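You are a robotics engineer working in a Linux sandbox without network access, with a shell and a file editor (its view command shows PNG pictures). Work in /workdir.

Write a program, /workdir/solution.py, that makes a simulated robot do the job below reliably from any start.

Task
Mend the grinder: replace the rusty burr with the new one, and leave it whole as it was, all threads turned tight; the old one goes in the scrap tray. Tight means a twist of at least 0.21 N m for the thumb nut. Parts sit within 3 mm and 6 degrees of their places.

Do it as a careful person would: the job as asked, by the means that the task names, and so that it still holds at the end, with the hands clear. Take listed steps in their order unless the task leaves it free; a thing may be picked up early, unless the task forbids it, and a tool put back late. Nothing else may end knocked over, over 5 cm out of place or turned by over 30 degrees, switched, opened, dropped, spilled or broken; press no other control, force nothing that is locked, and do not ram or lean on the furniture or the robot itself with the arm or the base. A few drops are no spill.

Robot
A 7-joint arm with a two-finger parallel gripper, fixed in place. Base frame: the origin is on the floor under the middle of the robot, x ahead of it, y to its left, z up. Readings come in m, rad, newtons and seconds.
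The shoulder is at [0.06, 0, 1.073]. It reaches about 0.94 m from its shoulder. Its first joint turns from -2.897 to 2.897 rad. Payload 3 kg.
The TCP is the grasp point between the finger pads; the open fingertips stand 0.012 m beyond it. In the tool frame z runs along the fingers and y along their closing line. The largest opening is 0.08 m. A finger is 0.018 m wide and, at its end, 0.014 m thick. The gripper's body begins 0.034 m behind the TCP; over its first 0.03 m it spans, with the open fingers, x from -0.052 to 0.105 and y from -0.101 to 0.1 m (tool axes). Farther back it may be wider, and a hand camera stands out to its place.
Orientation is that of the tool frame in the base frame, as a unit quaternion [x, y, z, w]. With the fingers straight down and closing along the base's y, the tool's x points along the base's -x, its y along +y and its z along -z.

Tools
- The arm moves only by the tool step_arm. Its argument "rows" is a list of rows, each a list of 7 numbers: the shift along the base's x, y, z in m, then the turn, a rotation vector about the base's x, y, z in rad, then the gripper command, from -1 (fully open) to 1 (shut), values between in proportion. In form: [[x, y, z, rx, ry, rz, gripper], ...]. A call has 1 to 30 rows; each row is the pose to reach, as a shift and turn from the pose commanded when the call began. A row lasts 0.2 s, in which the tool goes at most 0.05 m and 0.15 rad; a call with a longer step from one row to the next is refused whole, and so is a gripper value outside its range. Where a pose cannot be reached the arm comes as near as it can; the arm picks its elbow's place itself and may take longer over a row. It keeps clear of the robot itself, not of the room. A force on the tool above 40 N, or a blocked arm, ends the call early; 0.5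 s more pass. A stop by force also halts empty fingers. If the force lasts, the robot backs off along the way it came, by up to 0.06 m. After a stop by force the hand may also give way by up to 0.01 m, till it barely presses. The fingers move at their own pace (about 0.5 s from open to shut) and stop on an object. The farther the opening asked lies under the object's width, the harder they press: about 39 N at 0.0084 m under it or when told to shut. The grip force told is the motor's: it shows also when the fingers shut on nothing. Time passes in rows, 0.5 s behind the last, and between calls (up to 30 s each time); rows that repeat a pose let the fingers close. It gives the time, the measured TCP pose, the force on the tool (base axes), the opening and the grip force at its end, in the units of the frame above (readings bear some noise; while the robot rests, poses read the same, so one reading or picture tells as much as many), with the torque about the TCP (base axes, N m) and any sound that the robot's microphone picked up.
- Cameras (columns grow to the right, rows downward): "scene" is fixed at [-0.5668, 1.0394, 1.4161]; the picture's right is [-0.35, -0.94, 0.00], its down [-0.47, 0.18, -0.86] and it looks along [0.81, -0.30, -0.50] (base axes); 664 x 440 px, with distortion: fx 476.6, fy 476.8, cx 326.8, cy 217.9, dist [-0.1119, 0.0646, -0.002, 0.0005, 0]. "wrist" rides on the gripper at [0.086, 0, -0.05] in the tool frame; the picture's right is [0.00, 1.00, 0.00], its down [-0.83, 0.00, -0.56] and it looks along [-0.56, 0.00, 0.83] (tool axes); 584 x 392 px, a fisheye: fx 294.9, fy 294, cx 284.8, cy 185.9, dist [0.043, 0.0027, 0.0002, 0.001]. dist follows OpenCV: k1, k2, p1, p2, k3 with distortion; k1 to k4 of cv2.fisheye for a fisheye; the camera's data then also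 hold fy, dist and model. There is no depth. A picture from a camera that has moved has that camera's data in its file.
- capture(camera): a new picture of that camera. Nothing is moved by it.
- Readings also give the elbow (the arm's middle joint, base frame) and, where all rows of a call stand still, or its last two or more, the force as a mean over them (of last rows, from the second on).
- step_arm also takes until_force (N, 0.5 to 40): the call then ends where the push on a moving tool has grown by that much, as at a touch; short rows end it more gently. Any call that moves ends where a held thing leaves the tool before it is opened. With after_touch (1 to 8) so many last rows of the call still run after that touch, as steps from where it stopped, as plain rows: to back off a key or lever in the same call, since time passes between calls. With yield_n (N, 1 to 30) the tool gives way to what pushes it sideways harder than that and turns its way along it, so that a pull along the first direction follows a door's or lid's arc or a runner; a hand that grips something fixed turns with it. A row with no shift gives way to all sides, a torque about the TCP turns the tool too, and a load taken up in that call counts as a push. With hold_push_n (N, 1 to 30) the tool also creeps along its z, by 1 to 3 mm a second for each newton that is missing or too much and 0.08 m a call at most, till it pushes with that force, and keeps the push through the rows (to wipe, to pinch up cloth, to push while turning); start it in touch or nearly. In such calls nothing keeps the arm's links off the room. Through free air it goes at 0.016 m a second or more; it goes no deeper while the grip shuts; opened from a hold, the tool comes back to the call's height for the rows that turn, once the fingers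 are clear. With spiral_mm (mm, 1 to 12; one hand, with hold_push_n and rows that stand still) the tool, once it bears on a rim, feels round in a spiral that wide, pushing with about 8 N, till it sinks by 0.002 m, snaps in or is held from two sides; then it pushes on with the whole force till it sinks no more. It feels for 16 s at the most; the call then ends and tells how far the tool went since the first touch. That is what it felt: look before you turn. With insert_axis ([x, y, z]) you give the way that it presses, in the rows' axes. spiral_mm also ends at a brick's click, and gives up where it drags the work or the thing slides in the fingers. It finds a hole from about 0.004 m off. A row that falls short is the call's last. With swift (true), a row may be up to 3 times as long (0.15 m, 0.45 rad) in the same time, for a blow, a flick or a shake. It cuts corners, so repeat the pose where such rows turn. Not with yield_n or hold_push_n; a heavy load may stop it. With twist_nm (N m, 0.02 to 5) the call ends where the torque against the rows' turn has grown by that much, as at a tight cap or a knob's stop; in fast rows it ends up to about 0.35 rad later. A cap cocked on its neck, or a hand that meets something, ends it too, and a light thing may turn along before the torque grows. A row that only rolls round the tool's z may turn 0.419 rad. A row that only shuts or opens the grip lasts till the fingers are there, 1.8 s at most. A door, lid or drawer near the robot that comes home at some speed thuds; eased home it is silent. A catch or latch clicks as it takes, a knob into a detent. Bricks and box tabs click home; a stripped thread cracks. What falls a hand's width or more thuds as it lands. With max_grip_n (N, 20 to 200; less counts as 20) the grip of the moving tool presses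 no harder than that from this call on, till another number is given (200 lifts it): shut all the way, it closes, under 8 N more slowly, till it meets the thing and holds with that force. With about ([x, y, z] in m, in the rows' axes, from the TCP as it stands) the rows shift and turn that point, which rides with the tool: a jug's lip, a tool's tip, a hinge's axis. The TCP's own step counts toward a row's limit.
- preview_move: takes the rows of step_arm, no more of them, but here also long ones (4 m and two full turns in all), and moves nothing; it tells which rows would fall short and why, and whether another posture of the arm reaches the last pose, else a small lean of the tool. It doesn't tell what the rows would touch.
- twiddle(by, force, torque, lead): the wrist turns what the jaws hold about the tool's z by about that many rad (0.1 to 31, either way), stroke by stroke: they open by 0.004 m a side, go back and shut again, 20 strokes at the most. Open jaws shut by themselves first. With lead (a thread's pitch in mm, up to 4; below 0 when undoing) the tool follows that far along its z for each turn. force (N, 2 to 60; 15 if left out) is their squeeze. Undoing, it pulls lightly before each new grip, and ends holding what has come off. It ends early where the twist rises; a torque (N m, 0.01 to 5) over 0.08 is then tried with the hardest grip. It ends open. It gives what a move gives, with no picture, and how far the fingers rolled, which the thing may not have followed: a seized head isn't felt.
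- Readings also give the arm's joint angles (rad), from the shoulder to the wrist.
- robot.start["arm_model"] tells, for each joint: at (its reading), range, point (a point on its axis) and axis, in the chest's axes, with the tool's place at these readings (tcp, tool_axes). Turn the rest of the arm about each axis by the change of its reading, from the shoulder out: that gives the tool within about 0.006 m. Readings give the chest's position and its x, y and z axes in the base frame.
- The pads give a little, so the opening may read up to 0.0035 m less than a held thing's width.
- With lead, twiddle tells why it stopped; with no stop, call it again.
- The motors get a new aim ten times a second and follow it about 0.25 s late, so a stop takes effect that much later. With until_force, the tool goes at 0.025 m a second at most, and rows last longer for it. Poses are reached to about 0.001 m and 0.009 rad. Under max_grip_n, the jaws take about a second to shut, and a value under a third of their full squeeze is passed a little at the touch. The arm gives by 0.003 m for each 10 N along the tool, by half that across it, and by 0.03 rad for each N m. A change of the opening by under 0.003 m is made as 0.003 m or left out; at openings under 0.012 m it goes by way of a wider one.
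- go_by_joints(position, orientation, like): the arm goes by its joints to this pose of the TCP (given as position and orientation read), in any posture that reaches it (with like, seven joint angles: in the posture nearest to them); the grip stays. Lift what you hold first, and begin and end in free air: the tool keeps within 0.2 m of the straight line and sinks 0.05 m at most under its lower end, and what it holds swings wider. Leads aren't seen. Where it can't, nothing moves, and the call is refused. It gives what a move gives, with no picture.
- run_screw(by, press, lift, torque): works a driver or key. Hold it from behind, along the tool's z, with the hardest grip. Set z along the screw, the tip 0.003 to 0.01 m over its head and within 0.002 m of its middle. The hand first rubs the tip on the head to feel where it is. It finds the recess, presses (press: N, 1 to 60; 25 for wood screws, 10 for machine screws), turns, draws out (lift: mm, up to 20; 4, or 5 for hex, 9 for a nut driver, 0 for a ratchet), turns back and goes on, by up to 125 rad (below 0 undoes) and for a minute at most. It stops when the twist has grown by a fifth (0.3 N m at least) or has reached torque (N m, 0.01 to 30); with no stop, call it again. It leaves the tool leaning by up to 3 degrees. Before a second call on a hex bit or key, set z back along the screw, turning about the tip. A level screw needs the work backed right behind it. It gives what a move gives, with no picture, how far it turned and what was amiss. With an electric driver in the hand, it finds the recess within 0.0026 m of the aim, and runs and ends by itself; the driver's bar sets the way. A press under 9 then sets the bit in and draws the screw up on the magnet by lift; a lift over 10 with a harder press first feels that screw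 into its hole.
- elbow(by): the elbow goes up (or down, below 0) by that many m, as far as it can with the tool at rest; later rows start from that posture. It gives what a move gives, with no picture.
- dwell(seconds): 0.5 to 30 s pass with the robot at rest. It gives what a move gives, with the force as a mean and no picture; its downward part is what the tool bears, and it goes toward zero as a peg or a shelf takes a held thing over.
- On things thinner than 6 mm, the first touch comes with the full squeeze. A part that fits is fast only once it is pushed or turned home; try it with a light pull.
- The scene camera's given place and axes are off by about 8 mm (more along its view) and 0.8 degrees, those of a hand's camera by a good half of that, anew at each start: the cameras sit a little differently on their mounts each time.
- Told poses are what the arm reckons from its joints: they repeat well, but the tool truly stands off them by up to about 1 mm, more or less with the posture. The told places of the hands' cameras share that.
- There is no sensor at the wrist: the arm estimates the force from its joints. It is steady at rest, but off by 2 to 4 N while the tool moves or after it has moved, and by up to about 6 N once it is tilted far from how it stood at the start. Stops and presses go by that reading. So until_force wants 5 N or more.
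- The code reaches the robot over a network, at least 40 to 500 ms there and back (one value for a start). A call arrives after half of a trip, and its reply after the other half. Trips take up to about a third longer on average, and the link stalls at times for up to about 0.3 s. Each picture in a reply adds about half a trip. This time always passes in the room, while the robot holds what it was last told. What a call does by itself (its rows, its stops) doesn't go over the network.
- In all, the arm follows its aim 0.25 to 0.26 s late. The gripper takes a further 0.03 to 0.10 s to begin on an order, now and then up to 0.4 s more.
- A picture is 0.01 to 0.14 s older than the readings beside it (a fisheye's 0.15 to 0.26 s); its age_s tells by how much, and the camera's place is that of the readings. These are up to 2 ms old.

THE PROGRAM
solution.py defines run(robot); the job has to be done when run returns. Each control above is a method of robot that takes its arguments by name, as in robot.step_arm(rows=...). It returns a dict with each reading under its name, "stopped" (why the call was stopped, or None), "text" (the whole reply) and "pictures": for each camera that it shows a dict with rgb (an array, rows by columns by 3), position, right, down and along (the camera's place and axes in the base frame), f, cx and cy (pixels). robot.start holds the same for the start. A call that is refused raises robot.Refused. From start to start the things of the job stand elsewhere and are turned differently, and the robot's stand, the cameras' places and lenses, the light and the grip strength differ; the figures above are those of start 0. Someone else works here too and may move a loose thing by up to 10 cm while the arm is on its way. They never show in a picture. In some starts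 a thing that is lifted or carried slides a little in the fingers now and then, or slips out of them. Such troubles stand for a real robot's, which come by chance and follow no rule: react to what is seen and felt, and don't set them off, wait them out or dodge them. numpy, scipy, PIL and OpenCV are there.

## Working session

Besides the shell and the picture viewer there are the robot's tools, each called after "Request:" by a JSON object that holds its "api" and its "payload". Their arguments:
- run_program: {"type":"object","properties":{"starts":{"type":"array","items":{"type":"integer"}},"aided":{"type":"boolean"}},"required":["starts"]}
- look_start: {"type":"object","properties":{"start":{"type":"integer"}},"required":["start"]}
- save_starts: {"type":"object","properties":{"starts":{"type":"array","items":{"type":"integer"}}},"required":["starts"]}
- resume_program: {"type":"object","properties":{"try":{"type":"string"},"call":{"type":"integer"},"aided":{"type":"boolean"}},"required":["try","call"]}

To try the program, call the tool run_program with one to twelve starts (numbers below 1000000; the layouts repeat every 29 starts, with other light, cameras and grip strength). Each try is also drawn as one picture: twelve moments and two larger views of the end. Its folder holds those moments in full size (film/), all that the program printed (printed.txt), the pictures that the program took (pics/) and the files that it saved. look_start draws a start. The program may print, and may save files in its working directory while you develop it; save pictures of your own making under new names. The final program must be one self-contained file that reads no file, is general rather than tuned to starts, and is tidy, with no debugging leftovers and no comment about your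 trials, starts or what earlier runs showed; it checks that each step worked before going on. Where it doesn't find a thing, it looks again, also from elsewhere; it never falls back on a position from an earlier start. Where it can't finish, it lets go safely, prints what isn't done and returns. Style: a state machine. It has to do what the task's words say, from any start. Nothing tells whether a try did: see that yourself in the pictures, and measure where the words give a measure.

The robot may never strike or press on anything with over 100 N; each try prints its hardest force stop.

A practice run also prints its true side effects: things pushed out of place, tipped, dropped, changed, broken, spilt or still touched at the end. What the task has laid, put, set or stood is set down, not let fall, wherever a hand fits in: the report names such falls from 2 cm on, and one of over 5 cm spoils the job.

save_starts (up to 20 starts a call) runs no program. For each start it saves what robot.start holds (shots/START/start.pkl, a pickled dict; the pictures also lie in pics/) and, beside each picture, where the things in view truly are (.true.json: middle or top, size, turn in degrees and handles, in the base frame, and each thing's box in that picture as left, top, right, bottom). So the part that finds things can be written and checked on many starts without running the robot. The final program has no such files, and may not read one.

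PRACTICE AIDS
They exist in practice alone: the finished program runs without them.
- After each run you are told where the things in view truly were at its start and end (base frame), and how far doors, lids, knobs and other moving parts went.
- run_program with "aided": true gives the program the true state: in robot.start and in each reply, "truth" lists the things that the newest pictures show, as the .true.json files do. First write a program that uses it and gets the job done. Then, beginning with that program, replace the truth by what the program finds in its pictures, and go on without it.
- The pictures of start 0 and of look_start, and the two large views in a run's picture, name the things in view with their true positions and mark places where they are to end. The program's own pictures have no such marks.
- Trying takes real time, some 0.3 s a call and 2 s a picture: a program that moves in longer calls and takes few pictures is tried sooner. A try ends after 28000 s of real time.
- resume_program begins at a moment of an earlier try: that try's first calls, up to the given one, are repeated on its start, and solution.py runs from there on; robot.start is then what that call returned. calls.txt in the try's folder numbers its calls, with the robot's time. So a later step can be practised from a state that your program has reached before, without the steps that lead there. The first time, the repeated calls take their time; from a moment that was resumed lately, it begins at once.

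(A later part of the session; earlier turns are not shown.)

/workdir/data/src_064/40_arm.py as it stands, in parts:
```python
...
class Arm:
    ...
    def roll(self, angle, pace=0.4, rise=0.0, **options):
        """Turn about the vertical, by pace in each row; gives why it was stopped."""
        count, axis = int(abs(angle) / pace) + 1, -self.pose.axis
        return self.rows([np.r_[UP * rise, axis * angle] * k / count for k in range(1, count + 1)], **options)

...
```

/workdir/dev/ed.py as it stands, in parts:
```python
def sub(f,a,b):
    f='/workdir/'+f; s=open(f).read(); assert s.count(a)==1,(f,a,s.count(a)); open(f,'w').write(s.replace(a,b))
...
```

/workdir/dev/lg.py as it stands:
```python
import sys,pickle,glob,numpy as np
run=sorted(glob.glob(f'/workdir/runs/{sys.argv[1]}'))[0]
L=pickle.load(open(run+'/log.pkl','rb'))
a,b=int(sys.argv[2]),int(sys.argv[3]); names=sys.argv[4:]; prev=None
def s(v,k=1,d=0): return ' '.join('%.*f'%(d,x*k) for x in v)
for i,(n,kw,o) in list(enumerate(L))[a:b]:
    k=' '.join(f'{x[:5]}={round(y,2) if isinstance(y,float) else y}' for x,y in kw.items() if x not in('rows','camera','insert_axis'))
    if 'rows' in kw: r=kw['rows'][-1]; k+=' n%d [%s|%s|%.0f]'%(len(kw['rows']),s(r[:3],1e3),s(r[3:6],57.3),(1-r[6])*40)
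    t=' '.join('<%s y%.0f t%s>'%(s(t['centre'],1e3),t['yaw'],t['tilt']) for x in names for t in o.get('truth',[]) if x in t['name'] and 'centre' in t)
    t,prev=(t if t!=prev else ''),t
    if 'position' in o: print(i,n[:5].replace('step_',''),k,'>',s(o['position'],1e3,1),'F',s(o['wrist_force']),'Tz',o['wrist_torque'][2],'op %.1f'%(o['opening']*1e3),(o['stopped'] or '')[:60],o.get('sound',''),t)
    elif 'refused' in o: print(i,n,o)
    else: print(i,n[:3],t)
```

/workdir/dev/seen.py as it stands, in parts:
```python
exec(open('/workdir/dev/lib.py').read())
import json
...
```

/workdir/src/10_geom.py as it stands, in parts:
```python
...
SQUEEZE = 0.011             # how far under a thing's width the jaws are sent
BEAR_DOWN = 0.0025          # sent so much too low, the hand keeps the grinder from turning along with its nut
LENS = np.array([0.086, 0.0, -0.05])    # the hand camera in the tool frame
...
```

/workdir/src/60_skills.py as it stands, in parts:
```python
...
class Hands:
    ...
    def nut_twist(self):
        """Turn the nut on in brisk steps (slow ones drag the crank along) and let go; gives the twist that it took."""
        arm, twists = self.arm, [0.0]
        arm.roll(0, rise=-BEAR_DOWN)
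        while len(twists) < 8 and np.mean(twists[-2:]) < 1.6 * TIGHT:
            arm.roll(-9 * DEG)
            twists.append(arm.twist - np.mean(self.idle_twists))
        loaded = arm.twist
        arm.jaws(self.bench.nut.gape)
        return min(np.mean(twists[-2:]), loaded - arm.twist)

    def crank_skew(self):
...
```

```bash
cd /workdir && sed -i 's/s(r\[:3\],1e3),s(r\[3:6\]/s(r[:3],1e3,1),s(r[3:6]/' dev/lg.py && python3 dev/lg.py 068_start124 384 428 thumb | cut -c1-150; python3 dev/lg.py 068_start144 400 412 thumb | cut -c1-150;  python3 dev/lg.py 068_start144 446 460 thumb | cut -c1-150
```

```text
384  twist=0.25 n29 [-0.0 -0.0 -0.5|-0 -1 -180|16] > 649.2 529.2 903.6 F -2 -2 0 Tz -0.05 op 27.0   <649 529 900 y64 t0>
385   n2 [0.0 0.0 0.0|0 0 0|38] > 649.2 529.2 903.6 F -3 -0 -0 Tz -0.1 op 38.0   
386   n8 [0.0 0.0 0.5|0 1 180|38] > 649.3 529.0 904.2 F -3 -2 -1 Tz 0.03 op 38.0   
387   n2 [0.0 0.0 0.0|0 0 0|16] > 649.2 529.1 904.4 F -2 -2 -1 Tz -0.07 op 27.0   
388  twist=0.25 n29 [-0.0 -0.0 -0.5|-1 1 -180|16] > 649.2 529.1 904.4 F -2 -2 -1 Tz 0.08 op 27.0 stopped in row 3: the torque grew by the amount asked
389   n1 [-0.0 -0.0 -2.5|0 -0 0|16] > 649.2 529.1 904.4 F -3 -2 2 Tz 0.1 op 27.0   
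390   n1 [0.0 0.0 0.0|-0 0 -9|16] > 649.2 529.1 904.4 F -2 -1 3 Tz -0.1 op 27.0   <649 529 899 y41 t0>
391   n1 [0.0 0.0 0.0|-0 0 -9|16] > 649.2 529.1 904.4 F -3 0 2 Tz -0.03 op 27.0   <649 529 899 y32 t0>
392   n1 [0.0 0.0 0.0|-0 0 -9|16] > 649.2 529.1 904.3 F -3 -0 2 Tz 0.06 op 27.0   <649 529 899 y23 t0>
393   n1 [0.0 0.0 0.0|0 0 -9|16] > 649.2 529.2 904.3 F -2 -2 2 Tz 0.14 op 27.0   <649 529 899 y14 t0>
394   n1 [0.0 0.0 0.0|0 0 -9|16] > 649.2 529.2 904.3 F -2 -1 1 Tz -0.11 op 27.0   <649 529 899 y5 t0>
395   n1 [0.0 0.0 0.0|-0 0 -9|16] > 649.2 529.2 904.3 F -3 0 2 Tz 0.04 op 27.0   <649 529 899 y-4 t0>
396   n1 [0.0 0.0 0.0|-0 0 -9|16] > 649.2 529.2 904.2 F -3 -2 3 Tz -0.02 op 27.0   <649 529 899 y-12 t0>
397   n2 [0.0 0.0 0.0|0 0 0|46] > 649.2 529.1 904.1 F -2 1 -1 Tz -0.03 op 46.0   
398   n2 [0.0 0.0 0.0|0 0 0|38] > 649.2 529.1 904.1 F -2 1 -1 Tz -0.04 op 38.0   
399   n4 [-0.0 -0.0 -0.2|0 -0 77|38] > 649.5 529.4 901.9 F -2 -1 -0 Tz 0.02 op 38.0   
400   n2 [0.0 0.0 0.0|0 0 0|16] > 649.5 529.4 901.5 F -2 0 -0 Tz -0.05 op 27.8   <649 529 899 y-13 t0>
401  twist=0.25 n29 [-0.0 -0.0 -0.5|-0 -0 -180|16] > 649.5 529.2 901.4 F -3 -1 -1 Tz 0.22 op 27.8 stopped in row 10: the torque grew by the amount ask
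402   n1 [-0.0 -0.0 -2.5|0 -0 0|16] > 649.5 529.2 901.4 F -3 -0 1 Tz 0.2 op 27.8   
403   n1 [0.0 0.0 0.0|-0 0 -9|16] > 649.5 529.2 901.4 F -4 -2 3 Tz 0.05 op 27.8   <649 529 899 y-75 t0>
404   n1 [0.0 0.0 0.0|-0 0 -9|16] > 649.4 529.2 901.4 F -4 -2 3 Tz 0.05 op 27.8   <649 529 899 y-84 t0>
405   n1 [0.0 0.0 0.0|-0 0 -9|16] > 649.3 529.1 901.3 F -3 0 1 Tz 0.05 op 27.8   <649 529 899 y-93 t0>
406   n1 [0.0 0.0 0.0|-0 0 -9|16] > 649.3 529.0 901.3 F -3 0 2 Tz 0.02 op 27.8   <649 529 899 y-102 t0>
407   n1 [0.0 0.0 0.0|0 0 -9|16] > 649.3 529.0 901.3 F -4 -0 3 Tz 0.13 op 27.8   <649 529 899 y-111 t0>
408   n1 [0.0 0.0 0.0|0 0 -9|16] > 649.2 529.0 901.2 F -4 -0 2 Tz 0.03 op 27.8   <649 529 899 y-120 t0>
409   n1 [0.0 0.0 0.0|0 0 -9|16] > 649.2 529.0 901.2 F -3 -1 4 Tz 0.1 op 27.8   <649 529 899 y-129 t0>
410   n2 [0.0 0.0 0.0|0 0 0|46] > 649.4 529.1 899.4 F -2 1 0 Tz 0.06 op 45.7   
411   n2 [0.0 0.0 0.0|0 0 0|38] > 649.4 529.1 899.5 F -2 1 0 Tz 0.05 op 37.7   
412   n6 [0.0 0.0 4.1|-0 -0 116|38] > 649.8 528.5 903.1 F -3 -0 -1 Tz -0.17 op 37.7   
413   n2 [0.0 0.0 0.0|0 0 0|16] > 649.6 529.5 903.1 F -1 2 -1 Tz -0.03 op 27.5   <649 529 899 y-130 t0>
414  twist=0.25 n29 [-0.0 -0.0 -0.5|0 0 -180|16] > 648.7 529.2 902.6 F -5 -4 0 Tz -0.02 op 27.5   <649 529 899 y50 t0>
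415   n2 [0.0 0.0 0.0|0 0 0|38] > 649.8 528.9 902.4 F -2 -2 -0 Tz -0.1 op 38.5   
416   n8 [0.0 0.0 1.0|-1 0 180|38] > 649.6 529.8 903.0 F -2 0 0 Tz 0.05 op 38.5   
417   n2 [0.0 0.0 0.0|0 0 0|16] > 649.6 529.3 903.5 F -3 -0 1 Tz -0.02 op 27.5   
418  twist=0.25 n29 [-0.0 -0.0 -0.5|1 -1 -180|16] > 649.2 529.1 903.0 F -2 -1 0 Tz 0.06 op 27.5   <649 529 898 y-131 t0>
419   n2 [0.0 0.0 0.0|0 0 0|38] > 649.2 529.2 903.0 F -2 -1 0 Tz 0.07 op 38.5   
420   n8 [0.0 0.0 0.4|1 1 180|38] > 649.8 529.6 904.4 F -2 -1 -0 Tz -0.15 op 38.5   
421   n2 [0.0 0.0 0.0|0 0 0|16] > 649.5 529.4 903.8 F -3 -1 0 Tz -0.01 op 27.2   
422  twist=0.25 n29 [-0.0 -0.0 -0.5|-1 0 -180|16] > 649.5 529.2 903.7 F -3 -0 -0 Tz -0.08 op 27.2 stopped in row 4: the torque grew by the amount aske
423   n1 [-0.0 -0.0 -2.5|0 -0 0|16] > 649.5 529.2 903.7 F -3 -1 3 Tz -0.11 op 27.2   
424   n1 [0.0 0.0 0.0|-0 0 -9|16] > 649.5 529.2 903.7 F -3 -2 5 Tz 0.43 op 27.2   <649 529 898 y-160 t0>
425   n1 [0.0 0.0 0.0|-0 0 -9|16] > 649.6 529.1 903.8 F -4 -3 4 Tz 0.49 op 27.2   <649 529 898 y-168 t0>
426   n2 [0.0 0.0 0.0|0 0 0|46] > 649.6 529.1 903.7 F -2 -1 -1 Tz 0.07 op 46.2   
427  until=11 n5 [0.0 0.0 42.7|0 0 0|46] > 649.0 529.1 943.8 F -2 -1 -1 Tz 0.18 op 46.2   
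400   n2 [0.0 0.0 0.0|0 0 0|38] > 350.3 741.4 903.9 F 3 -1 -0 Tz -0.13 op 37.8   <351 742 898 y95 t0>
401   n8 [0.0 0.0 0.1|-0 -1 180|38] > 352.6 742.2 904.3 F 3 1 1 Tz -0.16 op 37.8   
402   n2 [0.0 0.0 0.0|0 0 0|16] > 351.6 742.9 904.2 F 2 2 1 Tz -0.07 op 26.6   
403  twist=0.25 n29 [-0.0 -0.0 -0.5|1 1 -180|16] > 350.8 741.5 903.8 F -3 -6 1 Tz 0.16 op 26.6   <351 742 898 y-84 t0>
404   n2 [0.0 0.0 0.0|0 0 0|38] > 351.1 741.8 903.7 F 3 2 1 Tz -0.14 op 37.8   
405   n8 [0.0 0.0 0.3|-0 -0 180|38] > 351.8 742.1 904.3 F 4 -1 -0 Tz -0.14 op 37.8   
406   n2 [0.0 0.0 0.0|0 0 0|16] > 351.3 742.6 904.0 F 2 -0 1 Tz -0.12 op 26.6   
407  twist=0.25 n29 [-0.0 -0.0 -0.5|0 0 -180|16] > 352.0 742.3 904.0 F 1 -2 1 Tz -0.34 op 26.6 stopped in row 3: the torque grew by the amount asked; 
408   n1 [-0.0 -0.0 -2.5|-0 -0 0|16] > 352.0 742.3 904.0 F 1 1 1 Tz -0.23 op 26.6   
409   n1 [0.0 0.0 0.0|0 0 -9|16] > 352.1 742.2 904.0 F 5 -1 3 Tz 0.61 op 26.6   <351 742 898 y-105 t0>
410   n2 [0.0 0.0 0.0|0 0 0|46] > 352.1 742.1 903.9 F 5 -1 -1 Tz -0.05 op 45.7   
411  until=11 n5 [0.0 0.0 43.1|0 0 0|46] > 351.7 742.3 944.3 F 3 -0 -2 Tz -0.05 op 45.7   
446   n2 [0.3 0.7 -0.1|-0 0 -0|46] > 352.4 742.2 929.7 F 4 -0 -0 Tz -0.15 op 45.7   <352 742 898 y-13 t0>
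447  until=7 n11 [-0.0 -0.0 -25.7|0 0 0|46] > 352.6 742.3 904.2 F 3 -0 1 Tz -0.02 op 45.7   
448   n2 [0.0 0.0 0.0|0 0 0|38] > 352.5 742.3 904.3 F 3 -0 1 Tz -0.01 op 37.8   
449   n6 [-0.0 -0.0 -0.3|-0 -0 117|38] > 351.6 742.1 903.9 F 5 -0 -0 Tz -0.11 op 37.8   
450   n2 [0.0 0.0 0.0|0 0 0|16] > 352.2 742.0 904.0 F 4 0 -0 Tz -0.16 op 27.4   
451  twist=0.25 n29 [-0.0 -0.0 -0.5|1 0 -180|16] > 352.2 741.7 903.8 F 2 -2 3 Tz -0.35 op 27.4 stopped in row 13: the torque grew by the amount asked;
452   n1 [-0.0 -0.0 -2.5|-0 -0 0|16] > 352.2 741.7 903.8 F 2 -3 7 Tz -0.1 op 27.4   
453   n1 [0.0 0.0 0.0|0 0 -9|16] > 352.1 741.7 903.6 F 4 -3 5 Tz 0.15 op 27.7   <352 742 898 y-93 t0>
454   n1 [0.0 0.0 0.0|0 0 -9|16] > 351.9 741.7 903.2 F 4 0 3 Tz -0.12 op 27.4   
455   n1 [0.0 0.0 0.0|0 0 -9|16] > 351.6 741.9 903.0 F 5 4 3 Tz 0.07 op 26.6   <352 742 898 y-95 t0>
456   n1 [0.0 0.0 0.0|0 -0 -9|16] > 351.9 741.8 903.0 F 5 1 6 Tz 0.36 op 26.6   <352 742 898 y-103 t0>
457   n2 [0.0 0.0 0.0|0 0 0|46] > 351.8 741.8 902.9 F 4 -2 2 Tz -0.15 op 45.7   
458  until=11 n5 [0.0 0.0 44.1|0 0 0|46] > 351.9 741.6 945.0 F 2 -0 -2 Tz -0.3 op 45.7   
459   n2 [0.0 0.0 0.0|0 0 0|80] > 351.9 741.6 944.9 F 2 -0 -2 Tz -0.28 op 79.9   
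```

```bash
cd /workdir && cat > /tmp/e.py <<'E'
import sys; sys.path.insert(0,'/workdir/dev')
from ed import sub
sub('src/10_geom.py','BEAR_DOWN = 0.0025 ','BEAR_DOWN = 0.0035 ')
sub('src/60_skills.py','''        return min(np.mean(twists[-2:]), loaded - arm.twist)
''','''        relief = loaded - arm.twist
        arm.roll(0, rise=BEAR_DOWN)
        return min(np.mean(twists[-2:]), relief)
''')
E
python3 /tmp/e.py && ./mk.sh dev; rm -rf dev/__pycache__
```

```text
2080 solution.py
```

Request:
{"api": "run_program", "payload": {"starts": [115,124,173,145,146], "aided": true}}

```text
start 115: the program ran to its end; ended at 944 s after 493 calls; force stops 0; side effects: none; picture: runs/069_start115/film.png
truly, at the start (base frame, m): hand grinder body middle [0.352, 0.741, 0.81], turned 30.0 degrees; new burr middle [0.503, 0.579, 0.743], turned -155.0 degrees; ring burr middle [0.352, 0.741, 0.82], turned 30.0 degrees; bean hopper middle [0.352, 0.741, 0.852], turned 30.0 degrees; grinder crank middle [0.389, 0.763, 0.895], turned 30.0 degrees; thumb nut middle [0.352, 0.741, 0.898], turned 30.0 degrees; rusty burr middle [0.352, 0.741, 0.819], turned 30.0 degrees; mill scrap top [0.082, 0.762, 0.724], turned -63.0 degrees
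truly, at the end (base frame, m): hand grinder body middle [0.352, 0.741, 0.81], turned 30.0 degrees; ring burr middle [0.352, 0.742, 0.82], turned 29.0 degrees; bean hopper middle [0.351, 0.742, 0.852], turned 30.0 degrees; grinder crank middle [0.39, 0.761, 0.895], turned 28.0 degrees; thumb nut middle [0.352, 0.741, 0.898], turned -55.0 degrees; rusty burr middle [0.078, 0.761, 0.739], turned 44.0 degrees; mill scrap top [0.082, 0.762, 0.724], turned -63.0 degrees
the thumb nut is tight at 0.36 N m
the grinder is mended, and the rusty burr is in the scrap tray

start 124: the program ran to its end; ended at 847 s after 426 calls; force stops 0; side effects: none; picture: runs/069_start124/film.png
truly, at the start (base frame, m): hand grinder body middle [0.65, 0.529, 0.81], turned -90.0 degrees; new burr middle [0.808, 0.145, 0.743], turned 178.0 degrees; ring burr middle [0.65, 0.529, 0.82], turned -90.0 degrees; bean hopper middle [0.65, 0.529, 0.852], turned -90.0 degrees; grinder crank middle [0.65, 0.486, 0.895], turned -90.0 degrees; thumb nut middle [0.65, 0.529, 0.898], turned -90.0 degrees; mill scrap top [0.433, 0.44, 0.724], turned -31.0 degrees; scrap tray middle [0.433, 0.44, 0.734], turned -31.0 degrees
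truly, at the end (base frame, m): hand grinder body middle [0.649, 0.53, 0.81], turned -90.0 degrees; ring burr middle [0.648, 0.529, 0.82], turned -90.0 degrees; bean hopper middle [0.649, 0.53, 0.852], turned -90.0 degrees; grinder crank middle [0.649, 0.487, 0.895], turned -91.0 degrees; thumb nut middle [0.649, 0.53, 0.898], turned -20.0 degrees; rusty burr middle [0.433, 0.443, 0.739], turned -161.0 degrees; mill scrap top [0.433, 0.44, 0.724], turned -31.0 degrees; scrap tray middle [0.433, 0.44, 0.734], turned -31.0 degrees
the thumb nut is tight at 0.51 N m
the grinder is mended, and the rusty burr is in the scrap tray

start 173: the program ran to its end; ended at 978 s after 493 calls; force stops 0; side effects: none; picture: runs/069_start173/film.png
truly, at the start (base frame, m): hand grinder body middle [0.352, 0.742, 0.81], turned 30.0 degrees; new burr middle [0.503, 0.579, 0.743], turned -155.0 degrees; ring burr middle [0.352, 0.742, 0.82], turned 30.0 degrees; bean hopper middle [0.352, 0.742, 0.852], turned 30.0 degrees; grinder crank middle [0.389, 0.763, 0.895], turned 30.0 degrees; thumb nut middle [0.352, 0.742, 0.898], turned 30.0 degrees; rusty burr middle [0.352, 0.742, 0.819], turned 30.0 degrees; mill scrap top [0.082, 0.762, 0.724], turned -63.0 degrees
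truly, at the end (base frame, m): hand grinder body middle [0.351, 0.741, 0.81], turned 31.0 degrees; ring burr middle [0.352, 0.741, 0.82], turned 33.0 degrees; bean hopper middle [0.351, 0.741, 0.852], turned 30.0 degrees; grinder crank middle [0.389, 0.761, 0.895], turned 28.0 degrees; thumb nut middle [0.351, 0.741, 0.898], turned -80.0 degrees; rusty burr middle [0.079, 0.762, 0.739], turned 44.0 degrees; mill scrap top [0.082, 0.762, 0.724], turned -63.0 degrees
the thumb nut is tight at 0.43 N m
the thumb nut is tight at 0.41 N m
the grinder is mended, and the rusty burr is in the scrap tray

start 145: the program ran to its end; ended at 816 s after 402 calls; force stops 0; side effects: none; picture: runs/069_start145/film.png
truly, at the start (base frame, m): hand grinder body middle [0.402, 0.523, 0.81], turned -11.0 degrees; new burr middle [0.46, 0.409, 0.735], turned 167.0 degrees; ring burr middle [0.402, 0.523, 0.82], turned -11.0 degrees; bean hopper middle [0.402, 0.523, 0.852], turned -11.0 degrees; grinder crank middle [0.444, 0.515, 0.895], turned -11.0 degrees; thumb nut middle [0.402, 0.523, 0.898], turned -11.0 degrees; mill scrap top [0.236, 0.693, 0.724], turned -72.0 degrees
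truly, at the end (base frame, m): hand grinder body middle [0.402, 0.524, 0.81], turned -11.0 degrees; new burr middle [0.402, 0.525, 0.819], turned -46.0 degrees; ring burr middle [0.402, 0.524, 0.82], turned -13.0 degrees; bean hopper middle [0.401, 0.525, 0.852], turned -11.0 degrees; grinder crank middle [0.443, 0.515, 0.895], turned -13.0 degrees; thumb nut middle [0.402, 0.524, 0.898], turned -142.0 degrees; rusty burr middle [0.233, 0.694, 0.739], turned 52.0 degrees; mill scrap top [0.236, 0.693, 0.724], turned -72.0 degrees
the thumb nut is tight at 0.34 N m
the grinder is mended, and the rusty burr is in the scrap tray

start 146: the program ran to its end; ended at 2102 s after 984 calls; force stops 0; side effects: none; picture: runs/069_start146/film.png
truly, at the start (base frame, m): hand grinder body middle [0.311, 0.595, 0.81], turned -77.0 degrees; new burr middle [0.412, 0.451, 0.743], turned -91.0 degrees; ring burr middle [0.311, 0.595, 0.82], turned -77.0 degrees; bean hopper middle [0.311, 0.595, 0.852], turned -77.0 degrees; grinder crank middle [0.32, 0.553, 0.895], turned -77.0 degrees; thumb nut middle [0.311, 0.595, 0.898], turned -77.0 degrees; mill scrap top [0.139, 0.73, 0.724], turned -47.0 degrees
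truly, at the end (base frame, m): hand grinder body middle [0.311, 0.595, 0.81], turned -77.0 degrees; new burr middle [0.407, 0.525, 0.733], turned 3.0 degrees; ring burr middle [0.438, 0.602, 0.736], turned 138.0 degrees; bean hopper middle [0.279, 0.761, 0.744], turned -64.0 degrees; grinder crank middle [0.3, 0.398, 0.739], turned -90.0 degrees; thumb nut middle [0.178, 0.541, 0.729], turned -60.0 degrees; rusty burr middle [0.139, 0.73, 0.739], turned 21.0 degrees; mill scrap top [0.139, 0.73, 0.724], turned -47.0 degrees
fit: the new burr has slipped out of the fingers
pick_up: there is no room to grip the new burr
pick_up: the new burr is not where it was
pick_up: there is no room to grip the new burr
pick_up: the jaws did not close on the new burr
pick_up: there is no room to grip the new burr
pick_up: the jaws did not close on the new burr
pick_up: the new burr is not where it was
pick_up: the jaws did not close on the new burr
pick_up: there is no room to grip the new burr
pick_up: the new burr is not where it was
pick_up: there is no room to grip the new burr
search: the arm did not arrive (out of reach)
pick_up: there is no room to grip the new burr
search: the arm did not arrive (out of reach)
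pick_up: there is no room to grip the new burr
pick_up: there is no room to grip the new burr
search: the arm did not arrive (out of reach)
search: the arm did not arrive (out of reach)
pick_up: there is no room to grip the new burr
search: the arm did not arrive (out of reach)
search: the arm did not arrive (out of reach)
pick_up: there is no room to grip the new burr
search: the arm did not arrive (out of reach)
pick_up: the new burr is not where it was
pick_up: the new burr is not where it was
pick_up: there is no room to grip the new burr
search: the arm did not arrive (out of reach)
pick_up: the new burr is not where it was
search: the arm did not arrive (out of reach)
pick_up: there is no room to grip the new burr
not done: fit the new burr, fit the ring burr, fit the hopper, fit the crank, fit the thumb nut, tighten the thumb nut
```

```bash
cd /workdir; grep -n "" runs/069_start146/trace.txt | sed -n '/fit TROUBLE/,$p' | cut -d: -f2- | cut -c1-170 | head -110
```

```text
#233 fit TROUBLE the new burr has slipped out of the fingers 0.73
#235 recover == done t 466
#242 examine new burr 0.36 [397.6 516.  733.8] tilt 81.3 | err [-9.4 -9.   0.8] tilt 107
#245 regain_posture 
#260 examine new burr 0.37 [ 19.1 366.1 739.8] tilt 106.0 | err [-387.9 -158.9    6.8] tilt 107
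#266 examine new burr 0.52 [464.1  -5.8 711. ] tilt 98.1 | err [  57.1 -530.8  -22. ] tilt 107
#269 regain_posture 
#275 examine new burr 0.41 [184.3 211.4 723.2] tilt 103.8 | err [-222.7 -313.6   -9.8] tilt 107
#275 search == done t 565
#275 pick_up TROUBLE there is no room to grip the new burr 0.52
#275 recover == done t 565
#291 survey 0.72 [311.  594.9 719.7] -76.9 | err [ 0.  -0.1 -0.3] 0.1
#297 examine new burr 0.38 [460.1 -19.1 732.9] tilt 113.0 | err [  53.1 -544.1   -0.1] tilt 107
#312 examine new burr 0.27 [552.9 254.3 734.4] tilt 90.5 | err [ 145.9 -270.7    1.4] tilt 107
#318 examine new burr 0.30 [600.5 595.2 750.8] tilt 48.7 | err [193.5  70.2  17.8] tilt 107
#324 examine new burr 0.27 [619.3 316.9 739.7] tilt 89.2 | err [ 212.3 -208.1    6.7] tilt 107
#324 search == done t 665
#324 best_grip new burr w 29 angles [ 22.4 -13.8  49.1]
#328 follow_part new burr False 0.12 [451.2 -29.3 733.1] tilt 113.1 | err [  44.2 -554.3    0.1] tilt 107
#328 pick_up TROUBLE the new burr is not where it was 0.12
#329 recover == done t 685
#336 examine new burr 0.41 [450.6  10.3 724.4] tilt 119.6 | err [  43.6 -514.7   -8.6] tilt 107
#351 regain_posture 
#354 examine new burr 0.29 [660.9 355.8 741.4] tilt 88.0 | err [ 253.9 -169.2    8.4] tilt 107
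#360 examine new burr 0.32 [769.  189.2 737.5] tilt 114.9 | err [ 362.  -335.8    4.5] tilt 107
#366 examine new burr 0.31 [742.3 160.3 738.7] tilt 114.8 | err [ 335.3 -364.7    5.7] tilt 107
#366 search == done t 769
#366 pick_up TROUBLE there is no room to grip the new burr 0.41
#367 recover == done t 778
#381 survey 0.73 [310.9 594.9 719.7] -76.9 | err [-0.1 -0.1 -0.3] 0.1
#387 examine new burr 0.40 [423.4  12.5 731.5] tilt 114.8 | err [  16.4 -512.5   -1.5] tilt 107
#403 examine new burr 0.29 [541.1 273.3 727.4] tilt 99.4 | err [ 134.1 -251.7   -5.6] tilt 107
#409 examine new burr 0.27 [540.3 569.  737.3] tilt 74.4 | err [133.3  44.    4.3] tilt 107
#415 examine new burr 0.28 [464.4 306.2 733.3] tilt 74.5 | err [  57.4 -218.8    0.3] tilt 107
#415 search == done t 874
#415 best_grip new burr w 29 angles [-3.  -3.1 46. ]
#419 follow_part new burr True 0.42 [419.8  12.4 731.9] tilt 115.6 | err [  12.8 -512.6   -1.1] tilt 107
#424 pick_up TROUBLE the jaws did not close on the new burr 0.42
#425 recover == done t 904
#432 examine new burr 0.54 [415.4   0.7 719.5] tilt 67.3 | err [   8.4 -524.3  -13.5] tilt 107
#432 search == done t 912
#432 pick_up TROUBLE there is no room to grip the new burr 0.54
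#433 recover == done t 918
#449 survey 0.77 [312.2 595.  719.7] -77.2 | err [ 1.2  0.  -0.3] -0.2
#455 examine new burr 0.45 [408.8 -29.5 745.6] tilt 65.5 | err [   1.8 -554.5   12.6] tilt 107
#464 regain_posture 
#473 regain_posture 
#476 examine new burr 0.28 [506.  536.2 737.9] tilt 74.9 | err [99.  11.2  4.9] tilt 107
#482 examine new burr 0.28 [600.  299.1 739.4] tilt 90.3 | err [ 193.  -225.9    6.4] tilt 107
#488 examine new burr 0.29 [824.8 280.8 729. ] tilt 110.3 | err [ 417.8 -244.2   -4. ] tilt 107
#488 search == done t 1044
#488 best_grip new burr w 29 angles [-28.8  24.8  48.7]
#492 follow_part new burr True 0.40 [420.3 -31.1 746.6] tilt 66.2 | err [  13.3 -556.1   13.6] tilt 107
#496 pick_up TROUBLE the jaws did not close on the new burr 0.40
#497 recover == done t 1073
#501 regain_posture 
#507 examine new burr 0.59 [421.9 -21.3 734.8] tilt 56.2 | err [  14.9 -546.3    1.8] tilt 107
#507 search == done t 1092
#507 best_grip new burr w 29 angles [-27.8  25.9  47.5]
#511 follow_part new burr False 0.29 [422.7 -25.5 734.1] tilt 56.2 | err [  15.7 -550.5    1.1] tilt 107
#511 pick_up TROUBLE the new burr is not where it was 0.29
#512 recover == done t 1112
#519 examine new burr 0.61 [414.2  -7.8 729.1] tilt 59.1 | err [   7.2 -532.8   -3.9] tilt 107
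#519 search == done t 1120
#519 best_grip new burr w 29 angles [-0.3 -0.3 48.8]
#523 follow_part new burr True 0.46 [420.5 -12.3 728.2] tilt 58.8 | err [  13.5 -537.3   -4.8] tilt 107
#528 pick_up TROUBLE the jaws did not close on the new burr 0.46
#529 recover == done t 1149
#533 regain_posture 
#539 examine new burr 0.51 [402.    7.7 725.1] tilt 64.7 | err [  -5.  -517.3   -7.9] tilt 107
#548 regain_posture 
#554 regain_posture 
#560 examine new burr 0.30 [463.  355.3 731.3] tilt 97.6 | err [  56.  -169.7   -1.7] tilt 107
#566 examine new burr 0.29 [786.  208.9 738.8] tilt 113.7 | err [ 379.  -316.1    5.8] tilt 107
#572 examine new burr 0.26 [605.4 303.9 734.3] tilt 89.9 | err [ 198.4 -221.1    1.3] tilt 107
#572 search == done t 1257
#572 pick_up TROUBLE there is no room to grip the new burr 0.51
#573 recover == done t 1265
#589 survey 0.71 [310.8 595.  719.7] -76.8 | err [-0.2 -0.  -0.3] 0.2
#595 examine new burr 0.43 [401.    1.  734.1] tilt 90.2 | err [  -6.  -524.     1.1] tilt 107
#604 regain_posture 
#613 regain_posture 
#616 examine new burr 0.30 [550.1 252.4 738.8] tilt 91.8 | err [ 143.1 -272.6    5.8] tilt 107
#619 regain_posture 
#625 examine new burr 0.27 [498.8 529.4 737.3] tilt 74.8 | err [91.8  4.4  4.3] tilt 107
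#631 examine new burr 0.29 [823.2 273.3 738.5] tilt 111.2 | err [ 416.2 -251.7    5.5] tilt 107
#631 search == done t 1405
#631 best_grip new burr w 29 angles [-2.7 19.8  7.8]
#635 follow_part new burr False 0.15 [392.7   3.9 734.3] tilt 90.3 | err [ -14.3 -521.1    1.3] tilt 107
#635 pick_up TROUBLE the new burr is not where it was 0.15
#636 recover == done t 1426
#640 regain_posture 
#646 examine new burr 0.55 [386.1  22.7 725.5] tilt 63.7 | err [ -20.9 -502.3   -7.5] tilt 107
#646 search == done t 1446
#646 pick_up TROUBLE there is no room to grip the new burr 0.55
#647 recover == done t 1450
#661 survey 0.70 [311.  594.7 719.7] -77.2 | err [ 0.  -0.3 -0.3] -0.2
#667 examine new burr 0.42 [367.8   4.9 739. ] tilt 81.9 | err [ -39.2 -520.1    6. ] tilt 107
#674 search TROUBLE the arm did not arrive (out of reach) 0.41
#677 regain_posture 
#677 recover == done t 1507
#683 examine new burr 0.62 [363.3  22.8 727.1] tilt 63.5 | err [ -43.7 -502.2   -5.9] tilt 107
#683 search == done t 1514
#683 pick_up TROUBLE there is no room to grip the new burr 0.62
#683 recover == done t 1514
#699 survey 0.77 [312.2 594.8 719.7] -77.1 | err [ 1.2 -0.2 -0.3] -0.1
#705 examine new burr 0.51 [353.3  -2.1 743.8] tilt 85.0 | err [ -53.7 -527.1   10.8] tilt 107
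#708 regain_posture 
#712 search TROUBLE the arm did not arrive (out of reach) 0.49
#714 regain_posture 
```

View /workdir/runs/069_start146/film.png

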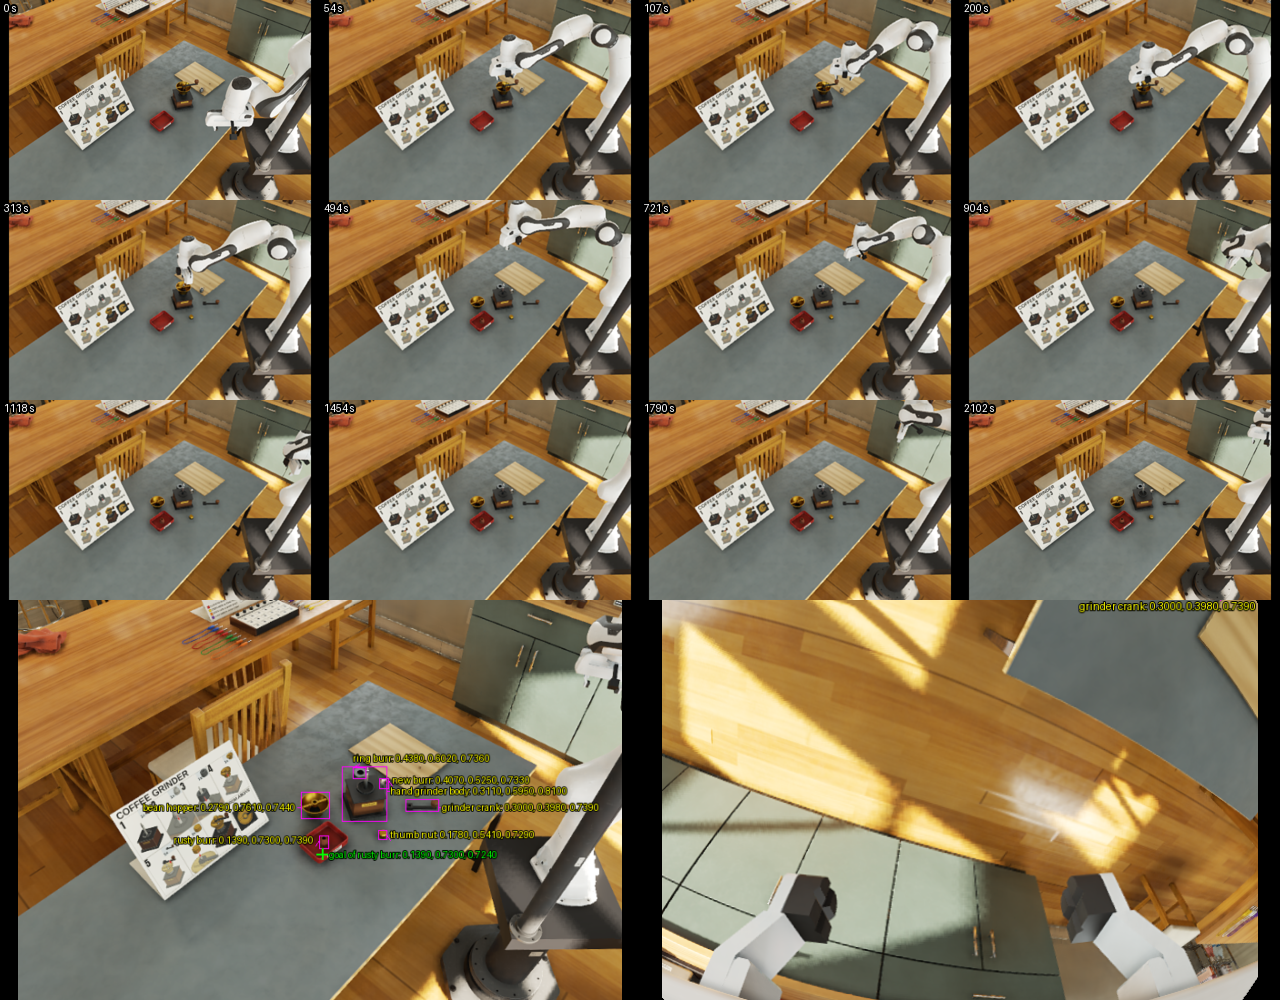

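```bash
cd /workdir && cat src/50_bench.py
```

```text
# ------------------------------------------------------------- the workplace

@dataclass
class Handle:
    """Where the jaws can take a part, in its own frame."""

    point: np.ndarray
    across: np.ndarray
    width: float

    @property
    def gape(self):
        return self.width + 0.018

    def frames(self, pose):
        """For a part at that pose, both poses at the handle whose y runs across it and whose x is level."""
        turns = [Rot.from_euler("ZX", [azimuth(way) - np.pi / 2, np.arctan2(way[2], length(way[:2]))])
                 for way in pose.r.apply([self.across, -self.across])]
        return [Pose(pose(self.point), turn) for turn in turns]


@dataclass
class Grip:
    """A tool pose at a part, the part's width between the jaws and the opening with which they pass it."""

    tool: Pose
    width: float
    gape: float


def round_handles(width, heights, x=0):
    """All round an upright cylinder; sizes in mm."""
    return [Handle(np.array([x, 0, z]) * MM, heading(turn * DEG), width * MM)
            for z in heights for turn in range(0, 180, 15)]


def end_handles(height):
    return [Handle(UP * height / 2 * MM, UP, height * MM)]


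def wall_handles(radius, z, flare):
    """All along a thin, round wall that flares out by an angle."""
    return [Handle((radius * out + z * UP) * MM, np.cos(flare) * out - np.sin(flare) * UP, 4 * MM)
            for out in map(heading, np.arange(24) * 15 * DEG)]


@dataclass(eq=False)
class Part:
    """A part of the grinder, how it is handled and where it is."""

    name: str
    shape: Shape
    colour: Callable
    seat: float                 # its foot's height over the grinder's
    hold: float                 # the grip's height over its foot
    width: float                # between the jaws
    gape: float                 # the opening with which the jaws pass it
    handles: list               # where else it can be gripped
    lean: float = 0.0           # the lean that keeps the hand clear of the shaft
    play: float = 3 * MM        # how far above its seat it may stand before the nut is run down
    sag: float = 0.0            # how it tilts in its seat while the nut is loose
    keyed: bool = False         # whether its direction matters
    bored: bool = False         # whether it shows a dark bore when it stands
    pose: Pose = None           # where it was last seen off the grinder
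    lost: bool = False
    proud: float = 0.0          # how far it stands above its seat
    amiss: bool = False         # it is on the shaft, but has to be fitted anew


class Bench:
    """Where the things are, and the planning that follows from it."""

    def __init__(self):
        low = dict(seat=0.084, hold=0.022, lean=48 * DEG, bored=True)
        burr = dict(width=0.029, gape=0.05, handles=round_handles(29, (10, 17)) + end_handles(30), **low)
        self.rusty = Part("rusty burr", BURR, is_rust, **burr)
        self.burr = Part("new burr", BURR, is_steel, lost=True, **burr)
        self.ring = Part("ring burr", RING, is_steel, width=0.049, gape=0.07,
                         handles=round_handles(49, (12, 20)) + end_handles(32), **low)
        self.hopper = Part("hopper", HOPPER, is_brass, seat=0.108, hold=0.045, width=0.022, gape=0.036, keyed=True,
                           handles=wall_handles(44, 39, 26 * DEG) + wall_handles(27.5, 3, 0) + round_handles(58, (4,)))
        self.crank = Part("crank", CRANK, is_dark, seat=0.156, hold=0.012, width=0.022, gape=0.044, keyed=True,
                          handles=round_handles(25, (25,), x=84), play=5.5 * MM, sag=6 * DEG)
        self.nut = Part("thumb nut", NUT, is_brass, seat=0.169, hold=0.012, width=0.027, gape=0.046,
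                        handles=round_handles(27, (5, 10, 15)) + end_handles(18), play=THREAD_LENGTH + 3 * MM)
        self.order = [self.burr, self.ring, self.hopper, self.crank, self.nut]
        self.stack = [self.rusty] + self.order[1:]
        self.loose = [self.burr]
        self.level, self.spoilt_spots, self.mishaps = TABLE_HEIGHT, [], []
        self.table = self.body = self.tray = self.board = None
        self.stray = None       # a part that has fallen on or against the grinder

    def sound(self):
        """Whether all that is on the shaft may stay there."""
        return all(part is due and not part.amiss for part, due in zip(self.stack, self.order))

    def due(self):
        """The part that is to be fitted next, if any."""
        return self.order[len(self.stack)] if self.sound() and len(self.stack) < len(self.order) else None

    def uncover(self, part):
        """Have the hopper taken off to get at a part; gives whether it is still on."""
        if self.hopper in self.stack:
            self.stray, self.hopper.amiss = part, True
        return self.hopper in self.stack

    def covered(self, part):
        return part is self.stray and self.hopper.amiss

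    def missing(self):
        """The part that is to be looked for, if any."""
        return next((part for part in reversed(self.loose) if part.lost and not self.covered(part)), None)

    def taken_up(self, part):
        """Note that a part no longer lies about."""
        self.loose.remove(part)
        part.lost = False
        if part is self.stray:
            self.stray = None

    def seat(self, part):
        return self.body.raised(part.seat + part.proud)

    def loosely_seated(self, part):
        return self.seat(part).changed(np.array([0, 0, 0, 0, part.sag, 0]), np.array([part.width / 2, 0, 0]))

    def grinder(self):
        """The outline of the body with the parts that show on it."""
        shape = BODY
        for part in self.stack[2:] or self.stack:
            shape = shape.joined(part.shape, part.seat + part.proud)
        return shape

    def things(self, skip=None):
        """All that is known to stand on the table, as (shape, pose) pairs."""
        things = [(BODY, self.body), (TRAY, self.tray), (BOARD, self.board)]
        things += [(part.shape, self.seat(part)) for part in self.stack if self.body and part is not skip]
        things += [(part.shape, part.pose) for part in self.loose if not part.lost and part is not skip]
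        return [(shape, pose) for shape, pose in things if pose]

    def relief(self, things):
        """A map of these things' heights.  Clutter that is none of the known things counts as tall."""
        chart = heights(things, self.level)
        known = grown(heights(self.things(), self.level) > self.level + MM, 12)
        chart[self.table.clutter & ~known] = self.level + 0.27
        return chart

    def reliefs(self, things):
        """The map of heights with ever wider margins round the things."""
        chart = self.relief(things)
        return [chart] + [grown(chart, cells) for cells in (1, 2, 4)]

    def effort(self, tool):
        """The strain of a tool pose; it is higher where something went wrong before."""
        return strain(tool) + sum(1.5 for pose in self.mishaps if length((pose.p - tool.p)[:2]) < 0.04
                                  and (pose.r.inv() * tool.r).magnitude() < 0.4)

    def cost(self, tool, opening, reliefs):
        effort, poses = self.effort(tool), [tool, backed_off(tool, 0.05)] if abs(tool.m[2, 1]) > 0.1 else [tool]
        return effort + max(crowding(pose, opening, reliefs) for pose in poses) if effort < np.inf else effort

    def standing(self, part, pose):
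        """The pose of a part that stands upright on whatever is under that pose."""
        return Pose(at_height(pose.p, read_map(heights(self.things(part), self.level), pose.p)), spin(pose.yaw))

    def possible(self, part, pose):
        """Whether the part can be at that pose without being inside something else."""
        skin = pose(part.shape.skin)
        return not any(shape.contains(place.local(skin), -4 * MM).any() for shape, place in self.things(part))

    def in_tray(self, part):
        if part not in self.loose or part.lost:
            return False
        return bool((np.abs(self.tray.local(part.pose(part.shape.middle))) < [0.055, 0.04, 0.03]).all())

    def seat_grasp(self, part):
        """The tool pose that holds a part in its seat."""
        yaws = self.body.yaw + np.array([0, np.pi]) if part.keyed else bearing(self.body.p) + np.arange(24) * 15 * DEG
        tools = [gripping(self.seat(part).p + UP * part.hold, yaw, part.lean) for yaw in yaws]
        if not part.lean:
            return min(tools, key=wrist_twist)
        reliefs = self.reliefs([])
        return min(tools, key=lambda tool: self.effort(tool) + min(crowding(tool, part.gape, reliefs), 9))

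    def seating(self, part, in_hand):
        """The tool pose that puts a part, as it lies in the fingers, in its seat."""
        yaw = self.body.yaw if part.keyed else (self.seat_grasp(part) * in_hand).yaw
        foot = Pose(self.seat(part).p + UP * THREAD_LENGTH * (part is self.nut), spin(yaw))
        ways = spun(foot, (0, 180) if part is self.hopper else (0,))
        return min((way * in_hand.inv() for way in ways), key=wrist_twist)

    def ready(self, part, in_hand):
        """Whether a part that is held so can be brought to its seat."""
        return (in_hand.axis @ usual_hold(part).axis > np.cos(5 * DEG)
                and length(in_hand(UP * part.hold) - GRIP_POINT) < 5 * MM
                and strain(self.seating(part, in_hand)) < np.inf)

    def knob_grasp(self):
        """The tool pose with the jaws on both sides of the place where the crank's knob belongs."""
        reliefs, knob = self.reliefs([]), self.seat(self.crank)(KNOB)
        tools = [(abs(lean), gripping(knob, self.body.yaw + turn, lean))
                 for turn in (0, np.pi) for lean in (0, -0.4, 0.4)]
        return cheapest((extra + self.cost(tool, KNOB_GAPE, reliefs), tool) for extra, tool in tools)[1]

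    def rim_grip(self, side):
        """The grip at the seated hopper's rim, on one side (1 or -1) of its bridge."""
        handle = max(self.hopper.handles, key=lambda handle: side * handle.point[1])
        tools = [tool * gripping(0 * UP, 0.0, 0.0) for tool in handle.frames(self.seat(self.hopper))]
        return Grip(min(tools, key=self.effort), handle.width, handle.gape)

    def usual_grip(self, part, pose, reliefs):
        """The best grip that takes a part from that pose ready for its seat, as (cost, grip)."""
        tools = [way * usual_hold(part).inv() for way in spun(pose, (0, 180) if part.keyed else range(0, 360, 15))]
        return cheapest((self.cost(tool, part.gape, reliefs) + 3 * abs(tool.m[2, 1]), Grip(tool, part.width, part.gape))
                        for tool in tools
                        if -tool.axis[2] > FLATTEST and (not part.keyed or self.ready(part, tool.inv() * pose)))

    def best_grip(self, part):
        """The best grip for a loose part: ready for its seat, or else good for standing it up in the open."""
        reliefs = self.reliefs(self.things(part))
        best = self.usual_grip(part, part.pose, reliefs)
        for grip in other_grips(part) if best[0] > REGRIP_COST else ():
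            cost = REGRIP_COST + 1 + grip.tool.axis[2] + self.cost(grip.tool, grip.gape, reliefs)
            if cost < best[0] and passes(grip, part):
                in_hand = grip.tool.inv() * part.pose
                tilt = (Pose(r=resting_turn(part, in_hand, grip.gape)) * in_hand).tilt
                best = cheapest([best, (cost + 6 * tilt, grip)])
        return best[1]

    def free_spots(self, part):
        """Level places that are in nobody's way."""
        chart = self.relief(self.things(part))
        flat = (grown(chart, 4) + grown(-chart, 4) < MM) & (chart < self.level + 0.01) & shrunk(self.table.top, 9)
        flat &= shrunk(grown(self.table.bare, 2), 3) | (chart > self.level + 0.006)
        grips = [self.usual_grip(other, other.pose, self.reliefs(self.things(other)))[1]
                 for other in self.loose if not other.lost and other is not self.rusty]
        later = [(grip.tool, grip.gape) for grip in grips if grip]
        if self.rusty in self.stack:
            later.append((self.tray_placing(self.rusty, usual_hold(self.rusty), self.rusty.gape), self.rusty.gape))
        taken = heights([(TRAY, self.tray), *self.spoilt_spots], self.level) > self.level + MM
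        for tool, gape in later:
            if tool:
                skin = tool(hand_shape(gape).skin)
                taken |= filled_hull(cells_of(skin[skin[:, 2] < max(self.level + 0.07, tool.p[2])]))
        return flat & ~grown(taken, 4)

    def tray_placing(self, part, in_hand, gape):
        reliefs, ways = self.reliefs(self.things(part)), placings(part, in_hand, gape)
        spots = [self.tray([x, y, TRAY_FLOOR]) for x in (0, -0.015, 0.015) for y in (0, -0.008, 0.008)]
        tools = [(extra + 20 * length(spot - spots[0]), way.moved(spot)) for spot in spots for extra, way in ways]
        return cheapest((extra + self.cost(tool, gape, reliefs), tool) for extra, tool in tools)[1]

    def parking(self, part, in_hand, gape, near, tip=None):
        """The best tool pose to set the held part down where it can be picked up again, as (cost, pose).

        With tip, a turn in the tool frame, there is also room to pour over that place.
        """
        reliefs, free, ready = self.reliefs(self.things(part)), self.free_spots(part), self.ready(part, in_hand)
        spots = GRID[::4, ::4][shrunk(free, 3)[::4, ::4]]
        spots[:, 2] = read_map(reliefs[0], spots)
        detours = 8 * length((spots - near)[:, :2]) + 1.0 * ~read_map(shrunk(self.table.top, 20), spots)
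        best, ways = (np.inf, None), placings(part, in_hand, gape)
        for detour, spot in sorted(zip(detours, spots), key=lambda pair: pair[0])[:400]:
            if detour + 0.3 > best[0]:
                break
            tools = [(detour + extra, way.moved(spot)) for extra, way in ways]
            if tip:
                pouring = [tool.raised(POURING_HEIGHT) * tip for _, tool in tools]
                tools = [(extra + strain(pose) + crowding(pose, gape, reliefs), tool)
                         for (extra, tool), pose in zip(tools, pouring)]
            cost, tool = cheapest((extra + self.cost(tool, gape, reliefs), tool) for extra, tool in tools
                                  if read_map(free, (tool * in_hand)(part.shape.corners)).all()
                                  and extra + strain(tool) < best[0])
            if cost < best[0] and not ready:
                cost += self.usual_grip(part, Pose(spot, spin((tool * in_hand).yaw)), reliefs)[0]
            best = cheapest([best, (cost, tool)])
        return best

    def vantage(self, point, yaw, distance):
        """A free tool pose from which the camera looks at the point, as nearly as may be with that yaw."""
        chart = grown(self.relief(self.things()), 5) + 0.02
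        options = []
        for turn in np.arange(-3, 3.1, 0.3):
            for back in np.arange(0, 0.25, 0.04):
                tool = Pose(point, hand_turn(yaw + turn)) * Pose(-LENS - (distance + back) * SIGHT)
                if strain(tool) < 1.5:
                    options.append((abs(turn) + 5 * back, tool))
        for _, tool in sorted(options, key=lambda pair: pair[0]):
            if crowding(tool, 0.08, [chart]) == 0:
                return tool
        raise Trouble("a place cannot be looked at")

    def overpass(self, start, goal, skin, floor):
        """The lowest way to over the goal that keeps the forearm, and these points of the tool, clear of all things."""
        chart = np.maximum(grown(self.relief(self.things()), 5), self.level + floor) + 0.014
        way = [start] + [within_reach(tool) for tool in way_between(start, goal, 0.036)]
        need = [tool.p[2] + max(intrusion(chart, tool(skin)), intrusion(chart, forearm_skin(tool)) + 0.02)
                for tool in way]
        need = np.maximum(ndimage.maximum_filter1d(need, 3), min(start.p[2], goal.p[2]))
        need = np.minimum(np.maximum.accumulate(need), np.maximum.accumulate(need[::-1])[::-1])
        return [within_reach(tool.at(z)) for tool, z in zip(way, need)]


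def cheapest(options):
    """The (cost, thing) pair of the least cost; the thing is None if none is feasible."""
    return min([(np.inf, None), *options], key=lambda pair: pair[0])


def heights(things, level):
    chart = np.full((CELLS, CELLS), level, np.float32)
    clouds = [pose(cloud) for shape, pose in things for cloud in shape.solids]
    for cloud in sorted(clouds, key=lambda points: points[:, 2].max()):
        cv2.fillConvexPoly(chart, cv2.convexHull(cells_of(cloud)), max(cloud[:, 2].max(), level))
    return chart


def intrusion(chart, points):
    """How far the deepest of the points lies under a map of heights."""
    return (read_map(chart, points) - points[:, 2]).max()


def forearm_skin(tool):
    return Posture(tool).forearm(FOREARM.skin)


def hand_margins(points):
    """The room that these points of the hand need under them, as a column."""
    return np.where(points[:, 2:] < -0.03, 6 * MM, 0.0)


def crowding(tool, opening, reliefs):
    """A cost for each margin that the hand or the forearm intrudes on; infinite where they would touch."""
    skin = hand_shape(opening).skin
    hand = tool(skin) - UP * hand_margins(skin)
    headroom = -intrusion(reliefs[-1], forearm_skin(tool))
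    if headroom < 0.012:
        return np.inf
    return (50 * max(0.05 - headroom, 0)
            + sum(cost for cost, chart in zip((np.inf, 3.0, 1.0, 0.7), reliefs) if intrusion(chart, hand) > 0))


def gripping(point, yaw, lean):
    """The tool pose that grips at a point."""
    return Pose(point, hand_turn(yaw, lean)) * Pose(-GRIP_POINT)


def usual_hold(part):
    """The part's pose in the tool frame when it is held ready for its seat."""
    return gripping(UP * part.hold, 0.0, part.lean).inv()


def other_grips(part):
    """Grips at the handles of a loose part, with the fingertips clear of what it lies on."""
    floor = part.pose(part.shape.corners)[:, 2].min()
    for handle in part.handles:
        hand = hand_shape(handle.gape).corners
        for frame in handle.frames(part.pose):
            for lean in np.array([-26, -14, 0, 20, 38, 52]) * DEG:
                tool = frame * gripping(0 * UP, 0.0, lean)
                rise = floor + 3 * MM - tool(hand[hand[:, 2] > 0])[:, 2].min()
                if -tool.axis[2] > FLATTEST and rise < 5 * MM:
                    yield Grip(backed_off(tool, max(rise, 0.0)), handle.width, handle.gape)


def passes(grip, part):
    """Whether the open jaws come to that grip without touching the part."""
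    skin, hand = part.pose(part.shape.skin), hand_shape(grip.gape)
    return not any(hand.contains(backed_off(grip.tool, height).local(skin), 2 * MM).any()
                   for height in np.arange(0, 0.05, 0.012))


def resting_turn(part, in_hand, gape):
    """The tool's orientation, but for its yaw, that sets a held part down as upright as the hand allows."""
    slopes = np.tan(np.arange(-56, 57, 4) * DEG)
    ups = np.vstack([in_hand.axis, np.stack(np.meshgrid(slopes, slopes, -1.0), -1).reshape(-1, 3)])
    ups /= length(ups)[:, None]
    hand = hand_shape(gape).corners
    room = (hand @ ups.T - hand_margins(hand)).min(0) - (in_hand(part.shape.corners) @ ups.T).min(0)
    up = ups[np.argmax(ups @ in_hand.axis + np.minimum(room / MM - 1, 0) - 9 * (-ups[:, 2] < FLATTEST))]
    return FINGERS_DOWN * bend_to(up, -UP)


def placings(part, in_hand, gape):
    """(cost, tool pose) pairs that rest the held part on the origin; at a cost, the hand stays steeper."""
    swing, ways = (FINGERS_DOWN.inv() * resting_turn(part, in_hand, gape)).as_rotvec(), []
    for cost, share in [(0.0, 1.0), (1.0, 0.7)] if length(swing) > 35 * DEG else [(0.0, 1.0)]:
        turn = FINGERS_DOWN * Rot.from_rotvec(share * swing)
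        held = Pose(r=turn) * in_hand
        foot = at_height(held(UP * part.hold), held(part.shape.corners)[:, 2].min())
        ways += [(cost, Pose(r=spin(yaw)) * Pose(-foot, turn)) for yaw in np.arange(16) * np.pi / 8]
    return ways
```

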